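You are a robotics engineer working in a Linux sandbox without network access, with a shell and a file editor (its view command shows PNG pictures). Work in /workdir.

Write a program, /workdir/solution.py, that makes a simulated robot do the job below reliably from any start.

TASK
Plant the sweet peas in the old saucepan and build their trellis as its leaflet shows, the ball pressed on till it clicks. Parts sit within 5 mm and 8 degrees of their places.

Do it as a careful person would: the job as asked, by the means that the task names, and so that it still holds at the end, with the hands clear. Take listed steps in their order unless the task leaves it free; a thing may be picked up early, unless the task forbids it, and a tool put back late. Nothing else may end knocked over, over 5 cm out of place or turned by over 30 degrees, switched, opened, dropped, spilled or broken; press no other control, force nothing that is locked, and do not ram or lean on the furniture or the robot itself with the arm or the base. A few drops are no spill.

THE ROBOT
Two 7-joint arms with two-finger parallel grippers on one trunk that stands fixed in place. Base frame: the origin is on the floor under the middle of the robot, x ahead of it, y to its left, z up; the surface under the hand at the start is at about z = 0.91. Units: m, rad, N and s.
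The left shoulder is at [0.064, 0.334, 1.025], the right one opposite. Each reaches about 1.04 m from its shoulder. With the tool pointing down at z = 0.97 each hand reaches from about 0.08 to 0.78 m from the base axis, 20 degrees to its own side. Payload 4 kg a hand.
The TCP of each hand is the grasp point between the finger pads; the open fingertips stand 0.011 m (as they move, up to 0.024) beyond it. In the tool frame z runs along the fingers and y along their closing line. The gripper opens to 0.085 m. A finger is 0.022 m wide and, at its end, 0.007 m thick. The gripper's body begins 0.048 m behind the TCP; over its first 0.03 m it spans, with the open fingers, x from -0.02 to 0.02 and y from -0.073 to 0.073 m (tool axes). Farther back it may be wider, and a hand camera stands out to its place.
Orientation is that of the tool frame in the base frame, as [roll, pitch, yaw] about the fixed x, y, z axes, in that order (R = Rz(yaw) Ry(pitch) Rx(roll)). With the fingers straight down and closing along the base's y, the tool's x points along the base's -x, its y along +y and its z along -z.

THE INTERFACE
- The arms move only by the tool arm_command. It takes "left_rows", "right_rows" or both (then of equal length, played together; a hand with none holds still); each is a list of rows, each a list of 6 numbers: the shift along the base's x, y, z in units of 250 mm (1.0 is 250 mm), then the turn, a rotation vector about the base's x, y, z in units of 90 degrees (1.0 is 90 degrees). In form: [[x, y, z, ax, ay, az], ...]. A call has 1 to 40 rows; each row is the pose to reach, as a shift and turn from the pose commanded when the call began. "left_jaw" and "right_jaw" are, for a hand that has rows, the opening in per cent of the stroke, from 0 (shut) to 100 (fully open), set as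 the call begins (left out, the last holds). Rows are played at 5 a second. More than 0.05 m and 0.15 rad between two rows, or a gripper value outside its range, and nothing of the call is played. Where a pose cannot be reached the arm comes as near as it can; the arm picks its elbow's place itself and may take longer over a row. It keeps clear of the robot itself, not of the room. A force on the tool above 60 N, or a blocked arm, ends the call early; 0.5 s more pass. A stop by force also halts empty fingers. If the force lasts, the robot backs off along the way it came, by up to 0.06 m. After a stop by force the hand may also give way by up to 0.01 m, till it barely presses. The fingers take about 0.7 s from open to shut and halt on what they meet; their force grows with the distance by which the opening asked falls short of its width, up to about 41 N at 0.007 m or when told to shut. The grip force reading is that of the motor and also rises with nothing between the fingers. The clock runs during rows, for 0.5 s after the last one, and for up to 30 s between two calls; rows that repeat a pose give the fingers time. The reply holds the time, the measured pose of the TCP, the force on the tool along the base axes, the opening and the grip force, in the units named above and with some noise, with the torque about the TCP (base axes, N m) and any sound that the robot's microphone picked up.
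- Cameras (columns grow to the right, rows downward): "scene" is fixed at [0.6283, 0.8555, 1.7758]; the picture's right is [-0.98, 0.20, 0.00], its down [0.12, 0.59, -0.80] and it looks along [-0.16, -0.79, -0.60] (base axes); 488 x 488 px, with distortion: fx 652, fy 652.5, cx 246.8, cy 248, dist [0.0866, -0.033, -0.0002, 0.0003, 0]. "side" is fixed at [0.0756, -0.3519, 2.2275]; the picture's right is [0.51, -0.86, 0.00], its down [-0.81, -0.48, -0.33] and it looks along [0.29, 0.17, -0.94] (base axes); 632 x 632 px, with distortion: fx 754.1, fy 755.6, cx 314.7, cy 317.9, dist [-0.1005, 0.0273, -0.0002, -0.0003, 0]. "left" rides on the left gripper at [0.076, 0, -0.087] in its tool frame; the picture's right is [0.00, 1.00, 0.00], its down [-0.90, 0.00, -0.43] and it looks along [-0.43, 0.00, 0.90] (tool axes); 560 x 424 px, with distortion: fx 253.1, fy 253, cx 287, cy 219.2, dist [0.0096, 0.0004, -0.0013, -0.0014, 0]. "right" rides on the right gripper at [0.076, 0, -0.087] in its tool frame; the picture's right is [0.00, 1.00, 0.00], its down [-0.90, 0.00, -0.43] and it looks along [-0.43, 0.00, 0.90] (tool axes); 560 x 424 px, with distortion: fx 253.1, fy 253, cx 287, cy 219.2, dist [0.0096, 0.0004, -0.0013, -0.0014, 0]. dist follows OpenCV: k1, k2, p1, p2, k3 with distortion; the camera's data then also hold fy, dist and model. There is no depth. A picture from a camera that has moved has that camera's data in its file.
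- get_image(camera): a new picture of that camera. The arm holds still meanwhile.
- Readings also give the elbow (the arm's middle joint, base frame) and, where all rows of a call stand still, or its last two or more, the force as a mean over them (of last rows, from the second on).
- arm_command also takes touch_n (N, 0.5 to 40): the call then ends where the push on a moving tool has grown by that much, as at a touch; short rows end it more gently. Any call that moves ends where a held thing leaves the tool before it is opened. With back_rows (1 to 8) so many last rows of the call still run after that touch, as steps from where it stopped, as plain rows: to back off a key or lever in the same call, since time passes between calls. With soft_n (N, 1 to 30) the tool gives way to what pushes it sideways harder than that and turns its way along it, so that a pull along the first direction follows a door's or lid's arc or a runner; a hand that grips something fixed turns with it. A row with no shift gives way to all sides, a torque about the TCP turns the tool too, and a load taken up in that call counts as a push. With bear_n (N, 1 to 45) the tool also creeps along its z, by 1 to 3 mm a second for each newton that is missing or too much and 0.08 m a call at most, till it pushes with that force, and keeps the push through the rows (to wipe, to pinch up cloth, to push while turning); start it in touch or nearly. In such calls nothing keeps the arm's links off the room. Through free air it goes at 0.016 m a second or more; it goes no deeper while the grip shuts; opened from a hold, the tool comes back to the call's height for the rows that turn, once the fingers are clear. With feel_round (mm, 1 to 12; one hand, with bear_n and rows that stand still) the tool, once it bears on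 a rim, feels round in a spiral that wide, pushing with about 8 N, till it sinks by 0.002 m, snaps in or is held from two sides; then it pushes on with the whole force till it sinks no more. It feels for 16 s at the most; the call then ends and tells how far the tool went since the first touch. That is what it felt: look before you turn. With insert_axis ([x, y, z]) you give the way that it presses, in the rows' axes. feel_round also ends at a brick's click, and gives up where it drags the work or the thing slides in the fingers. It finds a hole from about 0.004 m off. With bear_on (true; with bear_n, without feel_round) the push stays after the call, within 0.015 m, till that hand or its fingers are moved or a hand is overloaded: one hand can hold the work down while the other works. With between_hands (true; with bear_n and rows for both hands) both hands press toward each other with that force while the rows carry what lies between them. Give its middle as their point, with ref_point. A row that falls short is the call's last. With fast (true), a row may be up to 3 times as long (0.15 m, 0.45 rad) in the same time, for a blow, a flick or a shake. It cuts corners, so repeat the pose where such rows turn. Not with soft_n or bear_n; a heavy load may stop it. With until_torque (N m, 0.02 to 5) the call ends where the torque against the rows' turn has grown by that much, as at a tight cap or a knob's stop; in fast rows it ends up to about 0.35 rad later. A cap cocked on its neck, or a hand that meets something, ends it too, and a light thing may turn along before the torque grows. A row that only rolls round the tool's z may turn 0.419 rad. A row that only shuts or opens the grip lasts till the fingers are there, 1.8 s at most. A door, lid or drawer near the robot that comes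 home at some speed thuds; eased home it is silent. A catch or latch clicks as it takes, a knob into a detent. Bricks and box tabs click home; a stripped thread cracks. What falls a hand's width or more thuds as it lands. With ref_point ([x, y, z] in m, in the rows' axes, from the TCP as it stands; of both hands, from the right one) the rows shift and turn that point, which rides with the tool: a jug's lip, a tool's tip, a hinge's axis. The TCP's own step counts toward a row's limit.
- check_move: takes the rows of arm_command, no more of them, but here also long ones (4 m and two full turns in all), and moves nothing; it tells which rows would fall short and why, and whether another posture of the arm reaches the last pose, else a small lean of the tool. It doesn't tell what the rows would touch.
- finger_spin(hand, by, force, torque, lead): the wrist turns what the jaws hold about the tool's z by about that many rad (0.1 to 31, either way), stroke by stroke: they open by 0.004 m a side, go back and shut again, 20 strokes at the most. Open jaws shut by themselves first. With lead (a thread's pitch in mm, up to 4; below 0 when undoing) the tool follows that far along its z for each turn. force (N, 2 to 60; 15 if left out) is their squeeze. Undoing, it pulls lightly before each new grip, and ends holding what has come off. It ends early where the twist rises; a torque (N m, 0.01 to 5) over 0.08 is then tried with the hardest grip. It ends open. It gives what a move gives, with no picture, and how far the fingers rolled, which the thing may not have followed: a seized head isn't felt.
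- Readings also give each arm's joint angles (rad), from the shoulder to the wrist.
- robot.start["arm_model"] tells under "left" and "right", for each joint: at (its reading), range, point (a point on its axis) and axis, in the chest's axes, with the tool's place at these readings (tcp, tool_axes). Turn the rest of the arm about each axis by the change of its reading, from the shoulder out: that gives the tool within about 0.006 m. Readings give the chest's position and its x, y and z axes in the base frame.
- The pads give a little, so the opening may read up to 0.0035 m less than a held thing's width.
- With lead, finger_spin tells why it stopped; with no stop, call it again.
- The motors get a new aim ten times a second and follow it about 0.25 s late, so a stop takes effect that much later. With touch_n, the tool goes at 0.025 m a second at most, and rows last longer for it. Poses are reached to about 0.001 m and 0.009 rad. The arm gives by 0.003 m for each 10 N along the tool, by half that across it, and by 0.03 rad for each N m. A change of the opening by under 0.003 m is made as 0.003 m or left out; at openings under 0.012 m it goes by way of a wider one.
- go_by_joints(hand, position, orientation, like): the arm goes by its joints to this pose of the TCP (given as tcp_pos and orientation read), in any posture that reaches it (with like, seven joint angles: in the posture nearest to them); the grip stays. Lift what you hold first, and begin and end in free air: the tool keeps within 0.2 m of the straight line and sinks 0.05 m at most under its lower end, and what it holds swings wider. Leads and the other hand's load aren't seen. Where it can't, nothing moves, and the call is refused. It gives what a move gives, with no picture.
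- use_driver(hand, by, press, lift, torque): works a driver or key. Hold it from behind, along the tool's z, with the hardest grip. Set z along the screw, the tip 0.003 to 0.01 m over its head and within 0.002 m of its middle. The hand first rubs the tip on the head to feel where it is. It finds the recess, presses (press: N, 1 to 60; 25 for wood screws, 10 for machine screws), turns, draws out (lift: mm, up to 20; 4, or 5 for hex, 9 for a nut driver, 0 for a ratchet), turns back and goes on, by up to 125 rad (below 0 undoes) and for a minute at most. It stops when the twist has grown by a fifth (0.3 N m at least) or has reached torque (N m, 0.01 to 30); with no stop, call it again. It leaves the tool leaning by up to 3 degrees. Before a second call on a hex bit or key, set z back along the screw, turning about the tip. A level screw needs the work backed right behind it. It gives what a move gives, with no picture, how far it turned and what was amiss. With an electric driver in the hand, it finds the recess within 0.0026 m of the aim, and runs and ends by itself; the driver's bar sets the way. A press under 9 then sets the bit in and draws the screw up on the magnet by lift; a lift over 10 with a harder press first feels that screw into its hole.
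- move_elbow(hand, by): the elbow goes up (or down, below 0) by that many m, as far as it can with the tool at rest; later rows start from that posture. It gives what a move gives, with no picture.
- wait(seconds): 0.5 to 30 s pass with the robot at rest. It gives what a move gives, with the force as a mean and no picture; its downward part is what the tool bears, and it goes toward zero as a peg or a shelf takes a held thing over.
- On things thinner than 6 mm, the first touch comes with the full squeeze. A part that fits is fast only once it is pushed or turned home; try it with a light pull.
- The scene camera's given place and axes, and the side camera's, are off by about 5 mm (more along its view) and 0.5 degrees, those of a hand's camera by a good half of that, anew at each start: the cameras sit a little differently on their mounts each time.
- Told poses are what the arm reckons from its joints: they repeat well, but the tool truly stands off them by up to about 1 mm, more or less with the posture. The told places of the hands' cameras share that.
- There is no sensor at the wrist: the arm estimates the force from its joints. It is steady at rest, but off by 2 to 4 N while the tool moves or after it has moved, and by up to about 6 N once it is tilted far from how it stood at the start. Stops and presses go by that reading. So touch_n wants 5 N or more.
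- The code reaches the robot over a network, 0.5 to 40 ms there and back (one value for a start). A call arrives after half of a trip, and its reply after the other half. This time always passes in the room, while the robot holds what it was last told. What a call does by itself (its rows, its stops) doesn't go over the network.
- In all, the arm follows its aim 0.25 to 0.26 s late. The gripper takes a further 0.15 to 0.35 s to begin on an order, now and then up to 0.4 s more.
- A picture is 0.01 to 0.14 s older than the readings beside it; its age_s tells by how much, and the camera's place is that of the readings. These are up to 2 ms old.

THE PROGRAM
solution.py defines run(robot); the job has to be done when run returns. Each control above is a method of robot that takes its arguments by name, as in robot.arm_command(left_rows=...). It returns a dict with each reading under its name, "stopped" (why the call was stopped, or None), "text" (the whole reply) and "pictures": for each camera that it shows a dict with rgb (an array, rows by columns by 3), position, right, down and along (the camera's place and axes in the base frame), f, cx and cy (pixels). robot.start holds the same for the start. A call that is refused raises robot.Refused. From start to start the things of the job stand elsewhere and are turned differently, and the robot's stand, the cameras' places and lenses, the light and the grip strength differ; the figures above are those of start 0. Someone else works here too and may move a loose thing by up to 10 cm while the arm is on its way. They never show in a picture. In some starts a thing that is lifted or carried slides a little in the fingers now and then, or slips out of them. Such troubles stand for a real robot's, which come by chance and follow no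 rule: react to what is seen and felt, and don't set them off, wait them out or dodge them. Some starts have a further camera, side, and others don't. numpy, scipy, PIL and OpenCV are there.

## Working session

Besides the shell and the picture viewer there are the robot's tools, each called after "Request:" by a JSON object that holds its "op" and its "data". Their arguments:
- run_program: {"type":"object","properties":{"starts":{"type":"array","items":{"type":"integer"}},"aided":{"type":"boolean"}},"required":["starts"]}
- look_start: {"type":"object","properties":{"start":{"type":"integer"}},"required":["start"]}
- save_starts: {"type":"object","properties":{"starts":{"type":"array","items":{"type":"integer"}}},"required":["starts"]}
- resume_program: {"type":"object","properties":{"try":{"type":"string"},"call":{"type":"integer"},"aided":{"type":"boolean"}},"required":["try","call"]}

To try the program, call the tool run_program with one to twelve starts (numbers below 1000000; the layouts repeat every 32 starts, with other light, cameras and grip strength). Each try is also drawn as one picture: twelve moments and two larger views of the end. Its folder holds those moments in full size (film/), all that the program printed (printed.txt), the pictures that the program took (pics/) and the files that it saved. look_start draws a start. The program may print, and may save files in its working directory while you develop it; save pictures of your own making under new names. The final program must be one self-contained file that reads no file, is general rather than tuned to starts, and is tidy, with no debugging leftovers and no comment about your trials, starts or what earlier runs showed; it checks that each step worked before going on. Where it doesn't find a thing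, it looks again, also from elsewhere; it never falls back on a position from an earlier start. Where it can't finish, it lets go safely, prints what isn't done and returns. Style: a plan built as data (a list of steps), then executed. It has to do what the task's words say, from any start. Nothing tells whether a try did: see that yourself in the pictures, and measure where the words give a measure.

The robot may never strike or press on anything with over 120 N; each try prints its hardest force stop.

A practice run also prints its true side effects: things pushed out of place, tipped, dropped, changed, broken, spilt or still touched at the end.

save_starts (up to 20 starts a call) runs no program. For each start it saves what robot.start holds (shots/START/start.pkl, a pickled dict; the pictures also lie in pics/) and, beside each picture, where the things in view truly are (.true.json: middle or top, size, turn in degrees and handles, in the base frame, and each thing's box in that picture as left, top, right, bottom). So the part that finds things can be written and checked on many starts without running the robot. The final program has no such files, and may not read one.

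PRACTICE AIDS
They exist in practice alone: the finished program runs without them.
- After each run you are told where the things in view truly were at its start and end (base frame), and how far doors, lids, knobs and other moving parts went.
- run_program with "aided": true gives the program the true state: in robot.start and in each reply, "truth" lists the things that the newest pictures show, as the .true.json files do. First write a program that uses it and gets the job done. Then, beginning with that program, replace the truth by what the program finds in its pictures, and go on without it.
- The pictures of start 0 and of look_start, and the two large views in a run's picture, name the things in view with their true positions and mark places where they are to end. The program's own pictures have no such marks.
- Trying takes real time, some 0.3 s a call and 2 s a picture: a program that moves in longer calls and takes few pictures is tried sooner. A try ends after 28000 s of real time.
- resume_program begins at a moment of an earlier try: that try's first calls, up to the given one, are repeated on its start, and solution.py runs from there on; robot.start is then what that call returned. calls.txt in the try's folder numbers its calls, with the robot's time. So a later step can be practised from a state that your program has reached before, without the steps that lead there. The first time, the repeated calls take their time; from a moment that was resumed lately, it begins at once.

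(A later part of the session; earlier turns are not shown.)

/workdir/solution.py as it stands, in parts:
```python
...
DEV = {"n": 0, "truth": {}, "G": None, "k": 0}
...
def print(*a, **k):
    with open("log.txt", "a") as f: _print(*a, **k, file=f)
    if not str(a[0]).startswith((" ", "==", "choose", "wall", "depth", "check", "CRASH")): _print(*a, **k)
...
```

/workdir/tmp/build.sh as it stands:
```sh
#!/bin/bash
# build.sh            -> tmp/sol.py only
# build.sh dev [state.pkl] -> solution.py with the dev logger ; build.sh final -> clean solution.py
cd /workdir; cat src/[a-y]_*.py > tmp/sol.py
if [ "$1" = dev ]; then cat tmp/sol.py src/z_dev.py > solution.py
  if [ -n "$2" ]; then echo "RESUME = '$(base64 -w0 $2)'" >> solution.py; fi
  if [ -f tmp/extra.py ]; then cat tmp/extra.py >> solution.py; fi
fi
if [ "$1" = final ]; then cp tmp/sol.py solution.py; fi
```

```bash
cd /workdir; cat src/c_vision.py | head -330
```

```text
# ---------------------------------------------------------------- seeing

# colour: (hue, half width of the hues, least saturation)
HUES = {"brown": (28, 13, 0.15), "wood": (28, 7, 0.33), "straw": (55, 20, 0.2), "brass": (46, 8, 0.32),
        "yellow": (51, 15, 0.4), "green": (108, 30, 0.24), "blue": (217, 20, 0.26)}


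def ramp(value, middle, width):
    return np.clip((value - middle) / width + 0.5, 0, 1)


def sample(image, uv, outside=0):
    uv = np.asarray(uv, np.float32)
    return cv2.remap(image, uv[..., 0], uv[..., 1], cv2.INTER_LINEAR, borderValue=outside)


def camera_pose(picture):
    axes = np.array([picture["right"], picture["down"], picture["along"]], float).T
    return pose(picture["position"], Rotation.from_matrix(axes).as_matrix())


class View:
    """One picture, with its camera's pose and the part of it that the robot does not cover."""

    def __init__(self, picture, hand, correction, spheres):
        self.hand = hand
        self.told = camera_pose(picture)
        self.frame = self.told @ correction
        self.focal = np.array([picture["f"], picture.get("fy", picture["f"])])
        self.centre = np.array([picture["cx"], picture["cy"]])
        self.dist = np.asarray(picture.get("dist", np.zeros(5)), float)
        image = cv2.GaussianBlur(np.asarray(picture["rgb"], np.float32), (0, 0), 0.7)
        usable = image[(image.min(2) > 25) & (image.max(2) < 245)]
        self.image = image / np.median(usable / usable.mean(1, keepdims=True), 0)
        self.hsv = cv2.cvtColor(self.image / 255, cv2.COLOR_RGB2HSV)
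        self.maps = {}
        self.free = self.uncovered(spheres)
        self.depth = np.full(self.free.shape, 9.0, np.float32)

    def rays(self, uv):
        """Directions of these pixels in the base frame."""
        lens = np.array([[self.focal[0], 0, self.centre[0]], [0, self.focal[1], self.centre[1]], [0, 0, 1]])
        flat = cv2.undistortPoints(np.reshape(uv, (-1, 1, 2)).astype(float), lens, self.dist)[:, 0]
        return unit(np.c_[flat, np.ones(len(flat))]) @ self.frame[:3, :3].T

    def uncovered(self, spheres):
        height, width = self.image.shape[:2]
        grid = np.stack(np.meshgrid(np.arange(1.5, width, 4), np.arange(1.5, height, 4)), -1)
        towards = spheres[:, :3] - self.frame[:3, 3]
        distance, radius = np.linalg.norm(towards, axis=1), spheres[:, 3] + 0.001
        apart = distance > radius + 0.005
        limit = np.sqrt(distance[apart] ** 2 - radius[apart] ** 2)
        hidden = (self.rays(grid).astype(np.float32) @ towards[apart].T.astype(np.float32) > limit).any(1)
        free = cv2.resize(np.float32(~hidden).reshape(grid.shape[:2]), (width, height))
        return cv2.erode(np.float32(free > 0.5), np.ones((7, 7)), borderValue=0)

    def project(self, points, frame=None):
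        local = place(inverse(self.frame if frame is None else frame), points)
        depth = local[..., 2]
        x, y = np.clip(local[..., :2] / np.maximum(depth, 0.01)[..., None], -2, 2).T
        k1, k2, p1, p2, k3 = self.dist
        r2 = x * x + y * y
        scale = 1 + r2 * (k1 + r2 * (k2 + r2 * k3))
        bent = np.array([x * scale + 2 * p1 * x * y + p2 * (r2 + 2 * x * x),
                         y * scale + p1 * (r2 + 2 * y * y) + 2 * p2 * x * y]).T
        return np.where(depth[..., None] > 0.01, bent * self.focal + self.centre, -999.0), depth

    def colour(self, name):
        """How much each pixel looks like this colour; white and black count relative to their neighbours."""
        if name not in self.maps:
            hue, saturation, value = self.hsv.transpose(2, 0, 1)
            if name == "white":
                result = np.log(self.image.min(2) + 12) / 1.1
            elif name == "black":
                result = -np.log(self.image.mean(2) + 6) / 0.9
            else:
                middle, width, least = HUES[name]
                off = np.abs((hue - middle + 180) % 360 - 180)
                result = ramp(width, off, 0.7 * width) * ramp(saturation, least, 0.2) * ramp(value, 0.06, 0.05)
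            self.maps[name] = result.astype(np.float32)
        return self.maps[name]

    def heed(self, things):
        """Note how far off these things are at each pixel, for they hide what lies behind them."""
        height, width = np.array(self.free.shape) // 3 + 1
        nearest = np.full((height, width), 9.0, np.float32)
        for thing in things:
            uv, depth = self.project(place(thing.frame, thing.shape.cloud))
            u, v = np.floor(uv / 3).astype(int).T
            inside = (u >= 0) & (u < width) & (v >= 0) & (v < height)
            np.minimum.at(nearest, (v[inside], u[inside]), depth[inside])
        self.depth = cv2.resize(cv2.erode(nearest, np.ones((3, 3))), None, fx=3, fy=3, interpolation=cv2.INTER_NEAREST)

    def shows(self, uv, depth):
        return sample(self.free, uv) * (sample(self.depth, uv) > np.asarray(depth) - 0.012)


def outline(shape, frame, view, camera):
    """Points on a shape's outline in a view (in the shape's frame), their outward normals and colours."""
    covered = np.zeros(view.free.shape, np.uint8)
    points, normals, colours = [np.zeros((0, 3))], [np.zeros((0, 2))], []
    for colour, corners in shape.pieces:
        uv, depth = view.project(place(frame, corners), camera)
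        if depth.min() < 0.02:
            continue
        hull = cv2.convexHull(uv.astype(np.float32), returnPoints=False)[:, 0]
        after = np.roll(hull, -1)
        sides = uv[after] - uv[hull]
        lengths = np.linalg.norm(sides, axis=1) + 1e-9
        marks = np.arange(1.0, lengths.sum(), 2.0)
        side = np.searchsorted(np.cumsum(lengths), marks)
        share = ((np.cumsum(lengths)[side] - marks) / lengths[side])[:, None]
        points.append(corners[hull[side]] * share + corners[after[side]] * (1 - share))
        normals.append(sides[side, ::-1] * (1, -1) / lengths[side, None])
        colours += [colour] * len(side)
        cv2.fillConvexPoly(covered, np.round(uv[hull] * 16).astype(np.int32), 255, shift=4)
    points, normals, colours = np.vstack(points), np.vstack(normals), np.array(colours)
    if len(points):
        uv, depth = view.project(place(frame, points), camera)
        keep = (sample(covered, [uv + 2.2 * normals])[0] < 40) & (view.shows([uv], [depth])[0] > 0.9)
        points, normals, colours = points[keep], normals[keep], colours[keep]
    return points, normals, colours


def edges(view, uv, normals, colours, reach):
    """How far along each normal (pixels) the colour really ends, and how clearly."""
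    offsets = np.arange(-reach - 2.5, reach + 2.6, 0.5)
    lines = uv[:, None] + offsets[:, None] * normals[:, None]
    likeness = np.zeros(lines.shape[:2], np.float32)
    for name in set(colours):
        likeness[colours == name] = sample(view.colour(name), lines[colours == name])
    inside = (likeness[:, :-10] + likeness[:, 2:-8]) / 2
    beyond = (likeness[:, 10:] + likeness[:, 8:-2]) / 2
    free = sample(view.free, lines)
    step = np.clip(inside - beyond, 0, 1) * np.minimum(free[:, :-10], free[:, 10:])
    pixels = sample(view.image, lines)
    slope = np.linalg.norm(pixels[:, 4:] - pixels[:, :-4], axis=2)
    before, at, behind = slope[:, 2:-4], slope[:, 3:-3], slope[:, 4:-2]
    peak = (at >= before) & (at > behind)
    score = step * peak * np.sqrt(at) * np.exp(-0.5 * (offsets[5:-5] / reach) ** 2)
    best = np.arange(len(uv)), score.argmax(1)
    bend = np.minimum(before[best] + behind[best] - 2 * at[best], -1e-6)
    found = offsets[5:-5][best[1]] + 0.25 * (before[best] - behind[best]) / bend
    return found, np.where(score[best] > 0, ramp(step[best], 0.25, 0.3), 0)


@dataclass
class Guess:
    """Where a shape is thought to be, how sure that is (shift and turn in a pivot's axes), and how well it fits."""
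    shape: Shape
    frame: np.ndarray
    doubt: tuple
    pivot: np.ndarray = None
    match: list = field(default_factory=list)
    count: list = field(default_factory=list)

    @property
    def shares(self):
        """The share of the outline that each view confirms."""
        return [m / max(c, 30) for m, c in zip(self.match, self.count)]

    @property
    def quality(self):
        return max(self.shares, default=0.0)

    @property
    def share(self):
        """The share of the outline that all views together confirm."""
        return sum(self.match) / (sum(self.count) + 20)


POSTURE_DOUBT = (0.0006, 0.0006, 0.0006, 0.002, 0.002, 0.002)
MOUNT_DOUBT = (0.004, 0.004, 0.004, 0.008, 0.008, 0.008)
COARSE, FINE = (10, 6, 4, 2.5, 2.5), (4, 4, 2.5)       # how far off (pixels) an edge is looked for, round by round


def fit(guesses, views, reaches=COARSE, calibrate=False):
    """Move the guesses till their outlines lie on the pictures' edges. Returns the cameras' mount corrections."""
    first_view, first_mount = 6 * len(guesses), 6 * (len(guesses) + len(views))
    first_blur = first_mount + 6 * len(HANDS)
    doubt = np.concatenate([g.doubt for g in guesses] + [POSTURE_DOUBT] * len(views)
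                           + [np.multiply(MOUNT_DOUBT, 1 if calibrate else 1e-3)] * len(HANDS)
                           + [[0.3] * (len(guesses) * len(views))])
    state = np.zeros(len(doubt))
    starts = [g.frame for g in guesses]
    pivots = [pose(g.frame[:3, 3]) if g.pivot is None else g.pivot for g in guesses]

    def camera(j):
        mount = first_mount + 6 * HANDS.index(views[j].hand)
        own = first_view + 6 * j
        return views[j].frame @ twist(state[mount:mount + 6] + state[own:own + 6]), own, mount

    for reach in reaches:
        marks = []
        for (i, guess), (j, view) in product(enumerate(guesses), enumerate(views)):
            points, normals, colours = outline(guess.shape, guess.frame, view, camera(j)[0])
            if len(points):
                uv = view.project(place(guess.frame, points), camera(j)[0])[0]
                found, clear = edges(view, uv, normals, colours, reach * guess.shape.rough ** 0.7 // 0.5 * 0.5)
                marks.append((i, j, points, normals, (uv * normals).sum(1) + found, clear))
        for _ in range(4):
            normal, gradient = np.diag(doubt ** -2.0), -state / doubt ** 2
            for guess in guesses:
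                guess.match, guess.count = [0.0] * len(views), [0] * len(views)
            for i, j, points, normals, wanted, clear in marks:
                guess, (frame, own, mount) = guesses[i], camera(j)
                blur = first_blur + i * len(views) + j
                world = place(guess.frame, points)
                local = place(inverse(frame), world)
                miss = wanted - (views[j].project(world, frame)[0] * normals).sum(1) - state[blur]
                pull = normals * views[j].focal / local[:, 2:]
                pull = np.c_[pull, -(pull * local[:, :2]).sum(1) / local[:, 2]]
                pivot = pivots[i] @ pose(state[6 * i:6 * i + 3])
                at_pivot = pull @ frame[:3, :3].T @ pivot[:3, :3]
                rows = np.zeros((len(points), len(state)))
                rows[:, 6 * i:6 * i + 6] = np.c_[at_pivot, np.cross(place(inverse(pivot), world), at_pivot)]
                rows[:, own:own + 6] = rows[:, mount:mount + 6] = -np.c_[pull, np.cross(local, pull)]
                rows[:, blur] = 1
                spread = 0.22 * reach * guess.shape.rough
                weight = clear / (1 + (miss / spread) ** 2) ** 2 / (spread + 0.3) ** 2 / guess.shape.rough
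                normal += rows.T @ (rows * weight[:, None])
                gradient += rows.T @ (weight * miss)
                guess.match[j] = float((clear * (np.abs(miss) < 1.2 * guess.shape.rough)).sum())
                guess.count[j] = len(points)
            state += np.linalg.solve(normal, gradient)
            for i, guess in enumerate(guesses):
                guess.frame = pivots[i] @ twist(state[6 * i:6 * i + 6]) @ inverse(pivots[i]) @ starts[i]
    return {hand: twist(state[first_mount + 6 * k:first_mount + 6 * k + 6]) for k, hand in enumerate(HANDS)}


def probes(shape, frame):
    """Points in a resting shape and just beside it, as (colour, point, weight)."""
    random = np.random.default_rng(1)
    cloud = place(frame, shape.cloud)
    around = cloud[random.integers(len(cloud), size=1500)] + [polar(0.009, a) for a in random.uniform(0, 360, 1500)]
    around = around[cKDTree(cloud[:, :2]).query(around[:, :2])[0] > 0.006]
    result = []
    for colour, pieces in shape.inner.items():
        inner = thin_out(place(frame, np.vstack(pieces)), 0.002)
        outer = around[cKDTree(inner).query(around)[0] < 0.017]
        for points, sign in ((inner, 1), (outer, -1)):
            points = points[random.permutation(len(points))[:70]]
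            result += [(colour, point, sign / len(points) / len(shape.inner)) for point in points]
    return result


def search(shape, rests, yaws, views, area, number=4):
    """The likeliest poses of a shape that rests in one of these ways, as (score, pose), the best first."""
    cell, layer = 0.003, 0.008
    (x0, x1), (y0, y1) = area
    xs, ys = np.arange(x0, x1, cell), np.arange(y0, y1, cell)
    reach = int(max(np.linalg.norm(place(rest, shape.sparse)[:, :2], axis=1).max() for rest in rests) / cell) + 8
    grid = np.stack(np.meshgrid(x0 + cell * np.arange(-reach, len(xs) + reach),
                                y0 + cell * np.arange(-reach, len(ys) + reach), indexing="ij"), -1)
    layers = {}

    def seen_at(colour, level):
        if (colour, level) not in layers:
            total, weight = 0, 0
            for view in views:
                uv, depth = view.project(np.dstack([grid, np.full(grid.shape[:2], level * layer)]))
                likeness = view.colour(colour)
                if colour not in HUES:
                    likeness = np.clip(1.5 * (likeness - cv2.GaussianBlur(likeness, (0, 0), 12)), 0, 0.8)
                free = view.shows(uv, depth)
                total, weight = total + free * sample(likeness, uv), weight + free
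            layers[colour, level] = total / np.maximum(weight + 0.3, 1)
        return layers[colour, level]

    best, choice = np.full((len(xs), len(ys)), -1.0), np.zeros((len(xs), len(ys)), int)
    frames = []
    for rest in rests:
        marks = probes(shape, rest)
        for yaw in yaws:
            score = np.zeros(best.shape, np.float32)
            points = place(turn(Z, yaw), [point for _, point, _ in marks])
            for (colour, _, weight), (x, y, z) in zip(marks, points):
                i, j = reach + round(x / cell), reach + round(y / cell)
                score += weight * seen_at(colour, round(z / layer))[i:i + len(xs), j:j + len(ys)]
            choice[score > best] = len(frames)
            best = np.maximum(best, score)
            frames.append(turn(Z, yaw) @ rest)
    found = []
    for _ in range(number):
        i, j = np.unravel_index(best.argmax(), best.shape)
        found.append((float(best[i, j]), shifted(frames[choice[i, j]], (xs[i], ys[j], 0))))
        best[max(i - 11, 0):i + 12, max(j - 11, 0):j + 12] = -1
    return found


def search_fingers(shape, pads, frame, views, number=3):
    """The likeliest poses of a shape that may have slid or turned between two pads (y is their closing line)."""
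    steps = np.arange(-0.024, 0.025, 0.003)
    slides = np.array(list(product(steps, [0], steps))) @ pads[:3, :3].T
    turned = [pads @ turn(Y, degrees) @ inverse(pads) @ frame for degrees in range(-90, 91, 3)]
    scores, seen = np.zeros((2, len(turned), len(slides)))
    for (k, candidate), view in product(enumerate(turned), views):
        points, normals, colours = (values[::4] for values in outline(shape, candidate, view, view.frame))
        for name in set(colours):
            uv = view.project(place(candidate, points[colours == name]) + slides[:, None])[0]
            inner, outer = uv - 3 * normals[colours == name], uv + 3 * normals[colours == name]
            free = sample(view.free, inner) * sample(view.free, outer)
            step = sample(view.colour(name), inner) - sample(view.colour(name), outer)
            scores[k] += (free * np.clip(step, 0, 0.7)).sum(1)
            seen[k] += free.sum(1)
    scores, found = scores / (seen + 15), []
    for _ in range(number):
        k, best = np.unravel_index(scores.argmax(), scores.shape)
        found.append(shifted(turned[k], slides[best]))
        scores[max(k - 2, 0):k + 3, np.linalg.norm(slides - slides[best], axis=1) < 0.005] = -1
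    return found
```

```bash
cd /workdir && bash tmp/build.sh final && grep -c "DEV ONLY" solution.py; wc -l solution.py; python -c "import ast;ast.parse(open('solution.py').read());print('ok')"; grep -n "open(\|pickle\|truth\|imwrite\|np.save\|np.load" solution.py | head
```

```text
0
2137 solution.py
ok
```

Request:
{"op": "run_program", "data": {"starts": [28,29,30,31,1025,1030,1035,1038,1041,1044,1047,1050], "aided": false}}

```text
start 28: the program ran to its end; ended at 621 s after 446 calls; force stops 0; side effects: none; picture: runs/058_start28/film.png
truly, at the start (base frame, m): old red saucepan middle [0.452, -0.025, 0.962], turned -90.0 degrees; white trellis hoop middle [0.369, -0.351, 0.918], turned -94.0 degrees; sweet pea seedling middle [0.293, -0.021, 0.951], turned -35.0 degrees; blue trellis hoop middle [0.552, 0.129, 0.918], turned -88.0 degrees; sweet pea seedling middle [0.279, -0.167, 0.951], turned -99.0 degrees; beaded cane middle [0.575, -0.346, 1.06], turned -74.0 degrees; sweet pea label middle [0.589, -0.394, 0.962], turned -74.0 degrees; sweet pea seedling middle [0.616, -0.146, 0.951], turned 61.0 degrees; beaded cane middle [0.561, -0.298, 1.06], turned -74.0 degrees; beaded cane middle [0.546, -0.25, 1.06], turned -74.0 degrees; green trellis dome middle [0.385, 0.155, 0.948], turned -80.0 degrees; yellow ball finial middle [0.348, -0.224, 0.925], turned -33.0 degrees; cane rack middle [0.568, -0.322, 0.93], turned -74.0 degrees; trellis leaflet middle [0.766, -0.06, 1.043], turned -90.0 degrees; small pink saucer middle [0.602, 0.33, 0.919], turned -90.0 degrees; bare succulent middle [0.722, 0.27, 0.945], turned -90.0 degrees
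truly, at the end (base frame, m): old red saucepan middle [0.452, -0.025, 0.962], turned -90.0 degrees; white trellis hoop middle [0.451, -0.088, 1.156], turned 30.0 degrees; sweet pea seedling middle [0.471, -0.055, 0.991], turned -49.0 degrees; blue trellis hoop middle [0.455, -0.091, 1.083], turned -90.0 degrees; sweet pea seedling middle [0.412, -0.091, 0.991], turned -95.0 degrees; beaded cane middle [0.42, -0.146, 1.07], turned -59.0 degrees; sweet pea label middle [0.388, -0.125, 0.997], turned -92.0 degrees; sweet pea seedling middle [0.471, -0.125, 0.991], turned 74.0 degrees; beaded cane middle [0.42, -0.035, 1.07], turned -30.0 degrees; beaded cane middle [0.516, -0.09, 1.07], turned -46.0 degrees; green trellis dome middle [0.467, -0.09, 1.237], turned -90.0 degrees; yellow ball finial middle [0.451, -0.09, 1.283], turned -160.0 degrees
Step 'stand cane 2 in its ferrule': the right arm was stopped (right hand): the arm was blocked (upper arm on something outside); the commanded pose is now the measured one.
All steps are done.

start 29: the program ran to its end; ended at 637 s after 449 calls; force stops 0; side effects: none; picture: runs/058_start29/film.png
truly, at the start (base frame, m): old red saucepan middle [0.452, -0.025, 0.962], turned -90.0 degrees; white trellis hoop middle [0.332, -0.352, 0.918], turned -121.0 degrees; sweet pea seedling middle [0.465, -0.241, 0.951], turned -7.0 degrees; blue trellis hoop middle [0.554, 0.144, 0.918], turned -122.0 degrees; sweet pea seedling middle [0.31, -0.061, 0.951], turned -104.0 degrees; beaded cane middle [0.561, -0.349, 1.06], turned -89.0 degrees; sweet pea label middle [0.562, -0.399, 0.962], turned -89.0 degrees; sweet pea seedling middle [0.316, -0.212, 0.951], turned 135.0 degrees; beaded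 cane middle [0.56, -0.299, 1.06], turned -89.0 degrees; beaded cane middle [0.559, -0.249, 1.06], turned -89.0 degrees; green trellis dome middle [0.338, 0.123, 0.948], turned -86.0 degrees; yellow ball finial middle [0.586, -0.162, 0.925], turned -96.0 degrees; cane rack middle [0.561, -0.324, 0.93], turned -89.0 degrees
truly, at the end (base frame, m): old red saucepan middle [0.452, -0.025, 0.962], turned -90.0 degrees; white trellis hoop middle [0.451, -0.092, 1.156], turned 150.0 degrees; sweet pea seedling middle [0.471, -0.123, 0.991], turned 4.0 degrees; blue trellis hoop middle [0.45, -0.094, 1.083], turned 150.0 degrees; sweet pea seedling middle [0.473, -0.055, 0.991], turned -107.0 degrees; beaded cane middle [0.42, -0.145, 1.07], turned -75.0 degrees; sweet pea label middle [0.389, -0.125, 0.997], turned -90.0 degrees; sweet pea seedling middle [0.414, -0.09, 0.991], turned 150.0 degrees; beaded cane middle [0.42, -0.034, 1.07], turned -44.0 degrees; beaded cane middle [0.516, -0.09, 1.07], turned -75.0 degrees; green trellis dome middle [0.444, -0.104, 1.237], turned 150.0 degrees; yellow ball finial middle [0.452, -0.09, 1.283], turned -144.0 degrees
All steps are done.

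start 30: the program ran to its end; ended at 614 s after 446 calls; force stops 0; side effects: none; picture: runs/058_start30/film.png
truly, at the start (base frame, m): old red saucepan middle [0.452, -0.025, 0.962], turned -90.0 degrees; white trellis hoop middle [0.362, -0.368, 0.918], turned -120.0 degrees; sweet pea seedling middle [0.322, -0.018, 0.951], turned -101.0 degrees; blue trellis hoop middle [0.565, 0.128, 0.918], turned -90.0 degrees; sweet pea seedling middle [0.306, -0.168, 0.951], turned 151.0 degrees; beaded cane middle [0.563, -0.342, 1.06], turned -95.0 degrees; sweet pea label middle [0.559, -0.392, 0.962], turned -95.0 degrees; sweet pea seedling middle [0.421, -0.227, 0.951], turned -132.0 degrees; beaded cane middle [0.567, -0.293, 1.06], turned -95.0 degrees; beaded cane middle [0.572, -0.243, 1.06], turned -95.0 degrees; green trellis dome middle [0.4, 0.166, 0.948], turned -72.0 degrees; yellow ball finial middle [0.335, -0.236, 0.925], turned 145.0 degrees; cane rack middle [0.565, -0.318, 0.93], turned -95.0 degrees; trellis leaflet middle [0.766, -0.06, 1.043], turned -90.0 degrees; small pink saucer middle [0.602, 0.33, 0.919], turned -90.0 degrees; bare succulent middle [0.722, 0.27, 0.945], turned -90.0 degrees
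truly, at the end (base frame, m): old red saucepan middle [0.451, -0.025, 0.962], turned -90.0 degrees; white trellis hoop middle [0.451, -0.092, 1.156], turned 151.0 degrees; sweet pea seedling middle [0.472, -0.125, 0.991], turned -132.0 degrees; blue trellis hoop middle [0.455, -0.091, 1.083], turned -90.0 degrees; sweet pea seedling middle [0.413, -0.09, 0.991], turned 152.0 degrees; beaded cane middle [0.42, -0.146, 1.07], turned -44.0 degrees; sweet pea label middle [0.387, -0.126, 0.998], turned -90.0 degrees; sweet pea seedling middle [0.472, -0.055, 0.991], turned -106.0 degrees; beaded cane middle [0.419, -0.035, 1.07], turned -47.0 degrees; beaded cane middle [0.516, -0.09, 1.07], turned -90.0 degrees; green trellis dome middle [0.443, -0.077, 1.237], turned 31.0 degrees; yellow ball finial middle [0.452, -0.091, 1.283], turned -130.0 degrees
All steps are done.

start 31: the program ran to its end; ended at 647 s after 467 calls; force stops 0; side effects: none; picture: runs/058_start31/film.png
truly, at the start (base frame, m): old red saucepan middle [0.465, -0.092, 0.962], turned -90.0 degrees; white trellis hoop middle [0.318, -0.417, 0.918], turned -58.0 degrees; sweet pea seedling middle [0.296, -0.139, 0.951], turned -83.0 degrees; blue trellis hoop middle [0.514, 0.103, 0.918], turned -78.0 degrees; sweet pea seedling middle [0.606, -0.144, 0.951], turned 53.0 degrees; beaded cane middle [0.527, -0.395, 1.06], turned -84.0 degrees; sweet pea label middle [0.533, -0.445, 0.962], turned -84.0 degrees; sweet pea seedling middle [0.286, -0.248, 0.951], turned -128.0 degrees; beaded cane middle [0.522, -0.345, 1.06], turned -84.0 degrees; beaded cane middle [0.517, -0.296, 1.06], turned -84.0 degrees; green trellis dome middle [0.334, 0.051, 0.948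], turned -90.0 degrees; yellow ball finial middle [0.485, -0.508, 0.925], turned -168.0 degrees; trellis leaflet middle [0.766, -0.11, 1.043], turned -90.0 degrees; cane rack middle [0.525, -0.37, 0.93], turned -84.0 degrees; small pink saucer middle [0.602, 0.28, 0.919], turned -90.0 degrees; bare succulent middle [0.722, 0.22, 0.945], turned -90.0 degrees
truly, at the end (base frame, m): old red saucepan middle [0.465, -0.092, 0.962], turned -90.0 degrees; white trellis hoop middle [0.464, -0.155, 1.156], turned 30.0 degrees; sweet pea seedling middle [0.486, -0.191, 0.991], turned -104.0 degrees; blue trellis hoop middle [0.468, -0.157, 1.083], turned -89.0 degrees; sweet pea seedling middle [0.484, -0.123, 0.991], turned 61.0 degrees; beaded cane middle [0.433, -0.213, 1.07], turned -60.0 degrees; sweet pea label middle [0.402, -0.193, 0.997], turned -91.0 degrees; sweet pea seedling middle [0.424, -0.157, 0.991], turned -128.0 degrees; beaded cane middle [0.433, -0.102, 1.07], turned -44.0 degrees; beaded cane middle [0.529, -0.157, 1.07], turned -59.0 degrees; green trellis dome middle [0.481, -0.157, 1.237], turned -90.0 degrees; yellow ball finial middle [0.465, -0.157, 1.283], turned -166.0 degrees; trellis leaflet middle [0.766, -0.11, 1.043], turned -90.0 degrees; bare succulent middle [0.722, 0.22, 0.945], turned -90.0 degrees; small pink saucer middle [0.602, 0.28, 0.919], turned -90.0 degrees; cane rack middle [0.524, -0.371, 0.93], turned -84.0 degrees
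The white hoop is not where it was; looking for it.
All steps are done.

start 1025: the program ran to its end; ended at 719 s after 500 calls; force stops 0; side effects: none; picture: runs/058_start1025/film.png
truly, at the start (base frame, m): old red saucepan middle [0.51, -0.08, 0.962], turned -91.0 degrees; white trellis hoop middle [0.411, -0.407, 0.918], turned 79.0 degrees; sweet pea seedling middle [0.357, -0.07, 0.951], turned -90.0 degrees; blue trellis hoop middle [0.629, 0.061, 0.918], turned -92.0 degrees; sweet pea seedling middle [0.338, -0.134, 0.951], turned -82.0 degrees; beaded cane middle [0.569, -0.444, 1.06], turned -87.0 degrees; sweet pea label middle [0.572, -0.494, 0.962], turned -87.0 degrees; sweet pea seedling middle [0.362, -0.27, 0.951], turned -3.0 degrees; beaded cane middle [0.566, -0.395, 1.06], turned -87.0 degrees; beaded cane middle [0.564, -0.345, 1.06], turned -87.0 degrees; green trellis dome middle [0.472, 0.115, 0.948], turned -86.0 degrees; yellow ball finial middle [0.455, -0.285, 0.925], turned 39.0 degrees; cane rack middle [0.568, -0.419, 0.93], turned -87.0 degrees; trellis leaflet middle [0.816, -0.11, 1.043], turned -90.0 degrees; small pink saucer middle [0.652, 0.28, 0.919], turned -90.0 degrees
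truly, at the end (base frame, m): old red saucepan middle [0.51, -0.08, 0.962], turned -91.0 degrees; white trellis hoop middle [0.508, -0.147, 1.156], turned 149.0 degrees; sweet pea seedling middle [0.53, -0.111, 0.991], turned -109.0 degrees; blue trellis hoop middle [0.507, -0.148, 1.083], turned 148.0 degrees; sweet pea seedling middle [0.527, -0.18, 0.991], turned -99.0 degrees; beaded cane middle [0.476, -0.201, 1.07], turned -59.0 degrees; sweet pea label middle [0.445, -0.181, 0.997], turned -90.0 degrees; sweet pea seedling middle [0.468, -0.144, 0.991], turned 9.0 degrees; beaded cane middle [0.478, -0.09, 1.07], turned -46.0 degrees; beaded cane middle [0.573, -0.146, 1.07], turned -61.0 degrees; green trellis dome middle [0.525, -0.146, 1.237], turned -91.0 degrees; yellow ball finial middle [0.509, -0.145, 1.283], turned -178.0 degrees; trellis leaflet middle [0.816, -0.11, 1.043], turned -90.0 degrees; small pink saucer middle [0.652, 0.28, 0.919], turned -90.0 degrees
Step 'slide on the blue hoop': the blue hoop has slid in the fingers.
All steps are done.

start 1030: the program ran to its end; ended at 707 s after 505 calls; force stops 0; side effects: none; picture: runs/058_start1030/film.png
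truly, at the start (base frame, m): old red saucepan middle [0.521, -0.037, 0.962], turned -88.0 degrees; white trellis hoop middle [0.435, -0.335, 0.918], turned -87.0 degrees; sweet pea seedling middle [0.357, -0.02, 0.951], turned -90.0 degrees; blue trellis hoop middle [0.604, 0.101, 0.918], turned -105.0 degrees; sweet pea seedling middle [0.677, -0.155, 0.951], turned -80.0 degrees; beaded cane middle [0.581, -0.374, 1.06], turned -94.0 degrees; sweet pea label middle [0.578, -0.424, 0.962], turned -94.0 degrees; sweet pea seedling middle [0.382, -0.104, 0.951], turned 51.0 degrees; beaded cane middle [0.585, -0.324, 1.06], turned -94.0 degrees; beaded cane middle [0.588, -0.274, 1.06], turned -94.0 degrees; green trellis dome middle [0.428, 0.161, 0.948], turned -74.0 degrees; yellow ball finial middle [0.358, -0.451, 0.925], turned 19.0 degrees; cane rack middle [0.583, -0.349, 0.93], turned -94.0 degrees; trellis leaflet middle [0.816, -0.06, 1.043], turned -90.0 degrees; small pink saucer middle [0.652, 0.33, 0.919], turned -90.0 degrees
truly, at the end (base frame, m): old red saucepan middle [0.521, -0.037, 0.962], turned -88.0 degrees; white trellis hoop middle [0.523, -0.104, 1.156], turned 152.0 degrees; sweet pea seedling middle [0.484, -0.102, 0.991], turned -118.0 degrees; blue trellis hoop middle [0.526, -0.102, 1.083], turned -87.0 degrees; sweet pea seedling middle [0.544, -0.135, 0.991], turned -74.0 degrees; beaded cane middle [0.494, -0.159, 1.07], turned -58.0 degrees; sweet pea label middle [0.462, -0.141, 0.998], turned -89.0 degrees; sweet pea seedling middle [0.543, -0.067, 0.991], turned 49.0 degrees; beaded cane middle [0.49, -0.048, 1.07], turned -57.0 degrees; beaded cane middle [0.588, -0.1, 1.07], turned -75.0 degrees; green trellis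 dome middle [0.539, -0.101, 1.237], turned -88.0 degrees; yellow ball finial middle [0.523, -0.102, 1.283], turned -61.0 degrees
The ball has slipped out of the fingers.
Step 'press on the ball': the ball has slid in the fingers.
Step 'press on the ball': the ball cannot be put there as it is held.
All steps are done.

start 1035: the program ran to its end; ended at 798 s after 542 calls; force stops 0; side effects: none; picture: runs/058_start1035/film.png
truly, at the start (base frame, m): old red saucepan middle [0.402, -0.125, 0.962], turned -90.0 degrees; white trellis hoop middle [0.337, -0.485, 0.918], turned -12.0 degrees; sweet pea seedling middle [0.251, -0.115, 0.951], turned -86.0 degrees; blue trellis hoop middle [0.48, 0.048, 0.918], turned -76.0 degrees; sweet pea seedling middle [0.555, -0.248, 0.951], turned 23.0 degrees; beaded cane middle [0.547, -0.431, 1.06], turned -90.0 degrees; sweet pea label middle [0.546, -0.481, 0.962], turned -90.0 degrees; sweet pea seedling middle [0.322, -0.332, 0.951], turned 78.0 degrees; beaded cane middle [0.547, -0.381, 1.06], turned -90.0 degrees; beaded cane middle [0.547, -0.331, 1.06], turned -90.0 degrees; green trellis dome middle [0.296, -0.01, 0.948], turned -92.0 degrees; yellow ball finial middle [0.572, -0.539, 0.925], turned -5.0 degrees; cane rack middle [0.547, -0.406, 0.93], turned -90.0 degrees; trellis leaflet middle [0.716, -0.16, 1.043], turned -90.0 degrees; small pink saucer middle [0.552, 0.23, 0.919], turned -90.0 degrees; bare succulent middle [0.672, 0.17, 0.945], turned -90.0 degrees
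truly, at the end (base frame, m): old red saucepan middle [0.402, -0.125, 0.962], turned -90.0 degrees; white trellis hoop middle [0.401, -0.191, 1.156], turned 150.0 degrees; sweet pea seedling middle [0.362, -0.19, 0.991], turned -101.0 degrees; blue trellis hoop middle [0.405, -0.192, 1.083], turned -90.0 degrees; sweet pea seedling middle [0.422, -0.224, 0.991], turned 20.0 degrees; beaded cane middle [0.37, -0.245, 1.07], turned -29.0 degrees; sweet pea label middle [0.338, -0.226, 0.998], turned -89.0 degrees; sweet pea seedling middle [0.422, -0.155, 0.991], turned 107.0 degrees; beaded cane middle [0.37, -0.134, 1.07], turned -15.0 degrees; beaded cane middle [0.466, -0.189, 1.07], turned -49.0 degrees; green trellis dome middle [0.417, -0.189, 1.237], turned -89.0 degrees; yellow ball finial middle [0.401, -0.189, 1.283], turned -82.0 degrees; trellis leaflet middle [0.716, -0.16, 1.043], turned -90.0 degrees
The cane 1 has slipped out of the fingers.
Step 'slide on the blue hoop': the blue hoop has slid in the fingers.
The dome is not where it was; looking for it.
All steps are done.

start 1038: the program ran to its end; ended at 616 s after 434 calls; force stops 0; side effects: none; picture: runs/058_start1038/film.png
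truly, at the start (base frame, m): old red saucepan middle [0.452, -0.025, 0.962], turned -90.0 degrees; white trellis hoop middle [0.312, -0.383, 0.918], turned 114.0 degrees; sweet pea seedling middle [0.629, -0.165, 0.951], turned 164.0 degrees; blue trellis hoop middle [0.557, 0.108, 0.918], turned -106.0 degrees; sweet pea seedling middle [0.322, -0.08, 0.951], turned 98.0 degrees; beaded cane middle [0.477, -0.383, 1.06], turned -93.0 degrees; sweet pea label middle [0.474, -0.433, 0.962], turned -93.0 degrees; sweet pea seedling middle [0.296, -0.222, 0.951], turned 111.0 degrees; beaded cane middle [0.479, -0.333, 1.06], turned -93.0 degrees; beaded cane middle [0.481, -0.283, 1.06], turned -93.0 degrees; green trellis dome middle [0.386, 0.154, 0.948], turned -90.0 degrees; yellow ball finial middle [0.363, -0.245, 0.925], turned 38.0 degrees; cane rack middle [0.478, -0.358, 0.93], turned -93.0 degrees
truly, at the end (base frame, m): old red saucepan middle [0.452, -0.025, 0.962], turned -90.0 degrees; white trellis hoop middle [0.454, -0.09, 1.156], turned -90.0 degrees; sweet pea seedling middle [0.472, -0.124, 0.991], turned -178.0 degrees; blue trellis hoop middle [0.455, -0.09, 1.083], turned -90.0 degrees; sweet pea seedling middle [0.473, -0.055, 0.991], turned 90.0 degrees; beaded cane middle [0.42, -0.145, 1.07], turned -60.0 degrees; sweet pea label middle [0.388, -0.126, 0.997], turned -93.0 degrees; sweet pea seedling middle [0.412, -0.091, 0.991], turned 119.0 degrees; beaded cane middle [0.42, -0.035, 1.07], turned -44.0 degrees; beaded cane middle [0.516, -0.09, 1.07], turned -60.0 degrees; green trellis dome middle [0.444, -0.104, 1.237], turned 150.0 degrees; yellow ball finial middle [0.452, -0.09, 1.283], turned -158.0 degrees
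All steps are done.

start 1041: the program ran to its end; ended at 619 s after 462 calls; force stops 0; side effects: none; picture: runs/058_start1041/film.png
truly, at the start (base frame, m): old red saucepan middle [0.457, -0.027, 0.962], turned -88.0 degrees; white trellis hoop middle [0.399, -0.393, 0.918], turned 158.0 degrees; sweet pea seedling middle [0.295, -0.079, 0.951], turned 13.0 degrees; blue trellis hoop middle [0.512, 0.139, 0.918], turned -103.0 degrees; sweet pea seedling middle [0.609, -0.144, 0.951], turned 97.0 degrees; beaded cane middle [0.582, -0.361, 1.06], turned -95.0 degrees; sweet pea label middle [0.577, -0.411, 0.962], turned -95.0 degrees; sweet pea seedling middle [0.308, -0.203, 0.951], turned -12.0 degrees; beaded cane middle [0.586, -0.312, 1.06], turned -95.0 degrees; beaded cane middle [0.591, -0.262, 1.06], turned -95.0 degrees; green trellis dome middle [0.34, 0.143, 0.948], turned -90.0 degrees; yellow ball finial middle [0.45, -0.24, 0.925], turned 108.0 degrees; cane rack middle [0.584, -0.336, 0.93], turned -95.0 degrees; trellis leaflet middle [0.766, -0.06, 1.043], turned -90.0 degrees; small pink saucer middle [0.602, 0.33, 0.919], turned -90.0 degrees; bare succulent middle [0.722, 0.27, 0.945], turned -90.0 degrees
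truly, at the end (base frame, m): old red saucepan middle [0.457, -0.027, 0.962], turned -88.0 degrees; white trellis hoop middle [0.462, -0.093, 1.156], turned -88.0 degrees; sweet pea seedling middle [0.48, -0.127, 0.991], turned -12.0 degrees; blue trellis hoop middle [0.464, -0.094, 1.083], turned -88.0 degrees; sweet pea seedling middle [0.478, -0.057, 0.991], turned 118.0 degrees; beaded cane middle [0.429, -0.149, 1.07], turned -27.0 degrees; sweet pea label middle [0.396, -0.131, 0.998], turned -88.0 degrees; sweet pea seedling middle [0.42, -0.094, 0.991], turned -2.0 degrees; beaded cane middle [0.426, -0.038, 1.07], turned -42.0 degrees; beaded cane middle [0.523, -0.091, 1.07], turned -88.0 degrees; green trellis dome middle [0.475, -0.092, 1.237], turned -89.0 degrees; yellow ball finial middle [0.459, -0.092, 1.283], turned -161.0 degrees; small pink saucer middle [0.602, 0.33, 0.919], turned -90.0 degrees; bare succulent middle [0.722, 0.27, 0.945], turned -90.0 degrees
All steps are done.

start 1044: the program ran to its end; ended at 620 s after 451 calls; force stops 0; side effects: none; picture: runs/058_start1044/film.png
truly, at the start (base frame, m): old red saucepan middle [0.402, -0.125, 0.962], turned -90.0 degrees; white trellis hoop middle [0.292, -0.467, 0.918], turned 135.0 degrees; sweet pea seedling middle [0.549, -0.261, 0.951], turned 56.0 degrees; blue trellis hoop middle [0.496, 0.038, 0.918], turned -113.0 degrees; sweet pea seedling middle [0.239, -0.244, 0.951], turned 151.0 degrees; beaded cane middle [0.477, -0.449, 1.06], turned -81.0 degrees; sweet pea label middle [0.485, -0.498, 0.962], turned -81.0 degrees; sweet pea seedling middle [0.258, -0.118, 0.951], turned -120.0 degrees; beaded cane middle [0.469, -0.399, 1.06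], turned -81.0 degrees; beaded cane middle [0.461, -0.35, 1.06], turned -81.0 degrees; green trellis dome middle [0.29, 0.019, 0.948], turned -95.0 degrees; yellow ball finial middle [0.317, -0.333, 0.925], turned 90.0 degrees; cane rack middle [0.473, -0.424, 0.93], turned -81.0 degrees; trellis leaflet middle [0.713, -0.156, 1.043], turned -90.0 degrees; small pink saucer middle [0.552, 0.23, 0.919], turned -90.0 degrees
truly, at the end (base frame, m): old red saucepan middle [0.402, -0.125, 0.962], turned -90.0 degrees; white trellis hoop middle [0.404, -0.19, 1.156], turned -90.0 degrees; sweet pea seedling middle [0.422, -0.225, 0.991], turned 61.0 degrees; blue trellis hoop middle [0.406, -0.191, 1.083], turned -90.0 degrees; sweet pea seedling middle [0.362, -0.189, 0.991], turned 149.0 degrees; beaded cane middle [0.37, -0.245, 1.07], turned -45.0 degrees; sweet pea label middle [0.338, -0.226, 0.998], turned -93.0 degrees; sweet pea seedling middle [0.423, -0.155, 0.991], turned -139.0 degrees; beaded cane middle [0.37, -0.135, 1.07], turned -19.0 degrees; beaded cane middle [0.466, -0.19, 1.07], turned -60.0 degrees; green trellis dome middle [0.418, -0.19, 1.237], turned -90.0 degrees; yellow ball finial middle [0.402, -0.19, 1.283], turned -167.0 degrees; trellis leaflet middle [0.713, -0.156, 1.043], turned -90.0 degrees; small pink saucer middle [0.552, 0.23, 0.919], turned -90.0 degrees
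All steps are done.

start 1047: the program ran to its end; ended at 587 s after 429 calls; force stops 0; side effects: none; picture: runs/058_start1047/film.png
truly, at the start (base frame, m): old red saucepan middle [0.456, -0.021, 0.962], turned -89.0 degrees; white trellis hoop middle [0.327, -0.401, 0.918], turned -88.0 degrees; sweet pea seedling middle [0.307, -0.043, 0.951], turned 3.0 degrees; blue trellis hoop middle [0.546, 0.099, 0.918], turned -99.0 degrees; sweet pea seedling middle [0.362, -0.218, 0.951], turned 105.0 degrees; beaded cane middle [0.494, -0.386, 1.06], turned -107.0 degrees; sweet pea label middle [0.479, -0.434, 0.962], turned -107.0 degrees; sweet pea seedling middle [0.304, -0.156, 0.951], turned 9.0 degrees; beaded cane middle [0.509, -0.339, 1.06], turned -107.0 degrees; beaded cane middle [0.524, -0.291, 1.06], turned -107.0 degrees; green trellis dome middle [0.35, 0.107, 0.948], turned -94.0 degrees; yellow ball finial middle [0.275, -0.099, 0.925], turned 174.0 degrees; cane rack middle [0.502, -0.362, 0.93], turned -107.0 degrees; trellis leaflet middle [0.766, -0.06, 1.043], turned -90.0 degrees; small pink saucer middle [0.602, 0.33, 0.919], turned -90.0 degrees; bare succulent middle [0.722, 0.27, 0.945], turned -90.0 degrees
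truly, at the end (base frame, m): old red saucepan middle [0.456, -0.021, 0.962], turned -89.0 degrees; white trellis hoop middle [0.456, -0.085, 1.156], turned 31.0 degrees; sweet pea seedling middle [0.476, -0.052, 0.991], turned -15.0 degrees; blue trellis hoop middle [0.46, -0.087, 1.083], turned -90.0 degrees; sweet pea seedling middle [0.477, -0.119, 0.991], turned 106.0 degrees; beaded cane middle [0.426, -0.142, 1.07], turned -74.0 degrees; sweet pea label middle [0.394, -0.123, 0.998], turned -90.0 degrees; sweet pea seedling middle [0.416, -0.087, 0.991], turned 13.0 degrees; beaded cane middle [0.425, -0.032, 1.07], turned -44.0 degrees; beaded cane middle [0.521, -0.086, 1.07], turned -76.0 degrees; green trellis dome middle [0.45, -0.1, 1.237], turned 150.0 degrees; yellow ball finial middle [0.458, -0.087, 1.283], turned -161.0 degrees
All steps are done.

start 1050: the program ran to its end; ended at 623 s after 451 calls; force stops 0; side effects: none; picture: runs/058_start1050/film.png
truly, at the start (base frame, m): old red saucepan middle [0.52, -0.044, 0.962], turned -90.0 degrees; white trellis hoop middle [0.436, -0.325, 0.918], turned -82.0 degrees; sweet pea seedling middle [0.375, -0.159, 0.951], turned -5.0 degrees; blue trellis hoop middle [0.62, 0.112, 0.918], turned -91.0 degrees; sweet pea seedling middle [0.329, -0.068, 0.951], turned -88.0 degrees; beaded cane middle [0.588, -0.361, 1.06], turned -83.0 degrees; sweet pea label middle [0.594, -0.41, 0.962], turned -83.0 degrees; sweet pea seedling middle [0.666, -0.158, 0.951], turned 89.0 degrees; beaded cane middle [0.581, -0.311, 1.06], turned -83.0 degrees; beaded cane middle [0.575, -0.261, 1.06], turned -83.0 degrees; green trellis dome middle [0.462, 0.169, 0.948], turned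 -84.0 degrees; yellow ball finial middle [0.318, -0.312, 0.925], turned -86.0 degrees; cane rack middle [0.585, -0.336, 0.93], turned -83.0 degrees
truly, at the end (base frame, m): old red saucepan middle [0.52, -0.044, 0.962], turned -90.0 degrees; white trellis hoop middle [0.519, -0.111, 1.156], turned 150.0 degrees; sweet pea seedling middle [0.54, -0.075, 0.991], turned -12.0 degrees; blue trellis hoop middle [0.523, -0.11, 1.083], turned -91.0 degrees; sweet pea seedling middle [0.479, -0.108, 0.991], turned -101.0 degrees; beaded cane middle [0.487, -0.164, 1.07], turned -60.0 degrees; sweet pea label middle [0.455, -0.144, 0.997], turned -91.0 degrees; sweet pea seedling middle [0.54, -0.143, 0.991], turned 106.0 degrees; beaded cane middle [0.488, -0.053, 1.07], turned -46.0 degrees; beaded cane middle [0.584, -0.11, 1.07], turned -60.0 degrees; green trellis dome middle [0.535, -0.109, 1.237], turned -90.0 degrees; yellow ball finial middle [0.519, -0.109, 1.283], turned 179.0 degrees; trellis leaflet middle [0.816, -0.06, 1.043], turned -90.0 degrees; small pink saucer middle [0.652, 0.33, 0.919], turned -90.0 degrees; bare succulent middle [0.772, 0.27, 0.945], turned -90.0 degrees
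Step 'slide on the blue hoop': the blue hoop has slid in the fingers.
All steps are done.
```

```bash
cd /workdir && ls runs/058_start28 | head; cat runs/058_start28/printed.txt; grep -n -i "block\|stopp" runs/058_start28/calls.txt | head; wc -l runs/058_start28/calls.txt; head -3 runs/058_start28/calls.txt | cut -c1-250
```

```text
calls.txt
film
film.png
pics
printed.txt
solution.py
Step 'stand cane 2 in its ferrule': the right arm was stopped (right hand): the arm was blocked (upper arm on something outside); the commanded pose is now the measured one.
All steps are done.
445 runs/058_start28/calls.txt
1 0.1 s get_image
2 0.2 s get_image
3 1.6 s go_by_joints
```

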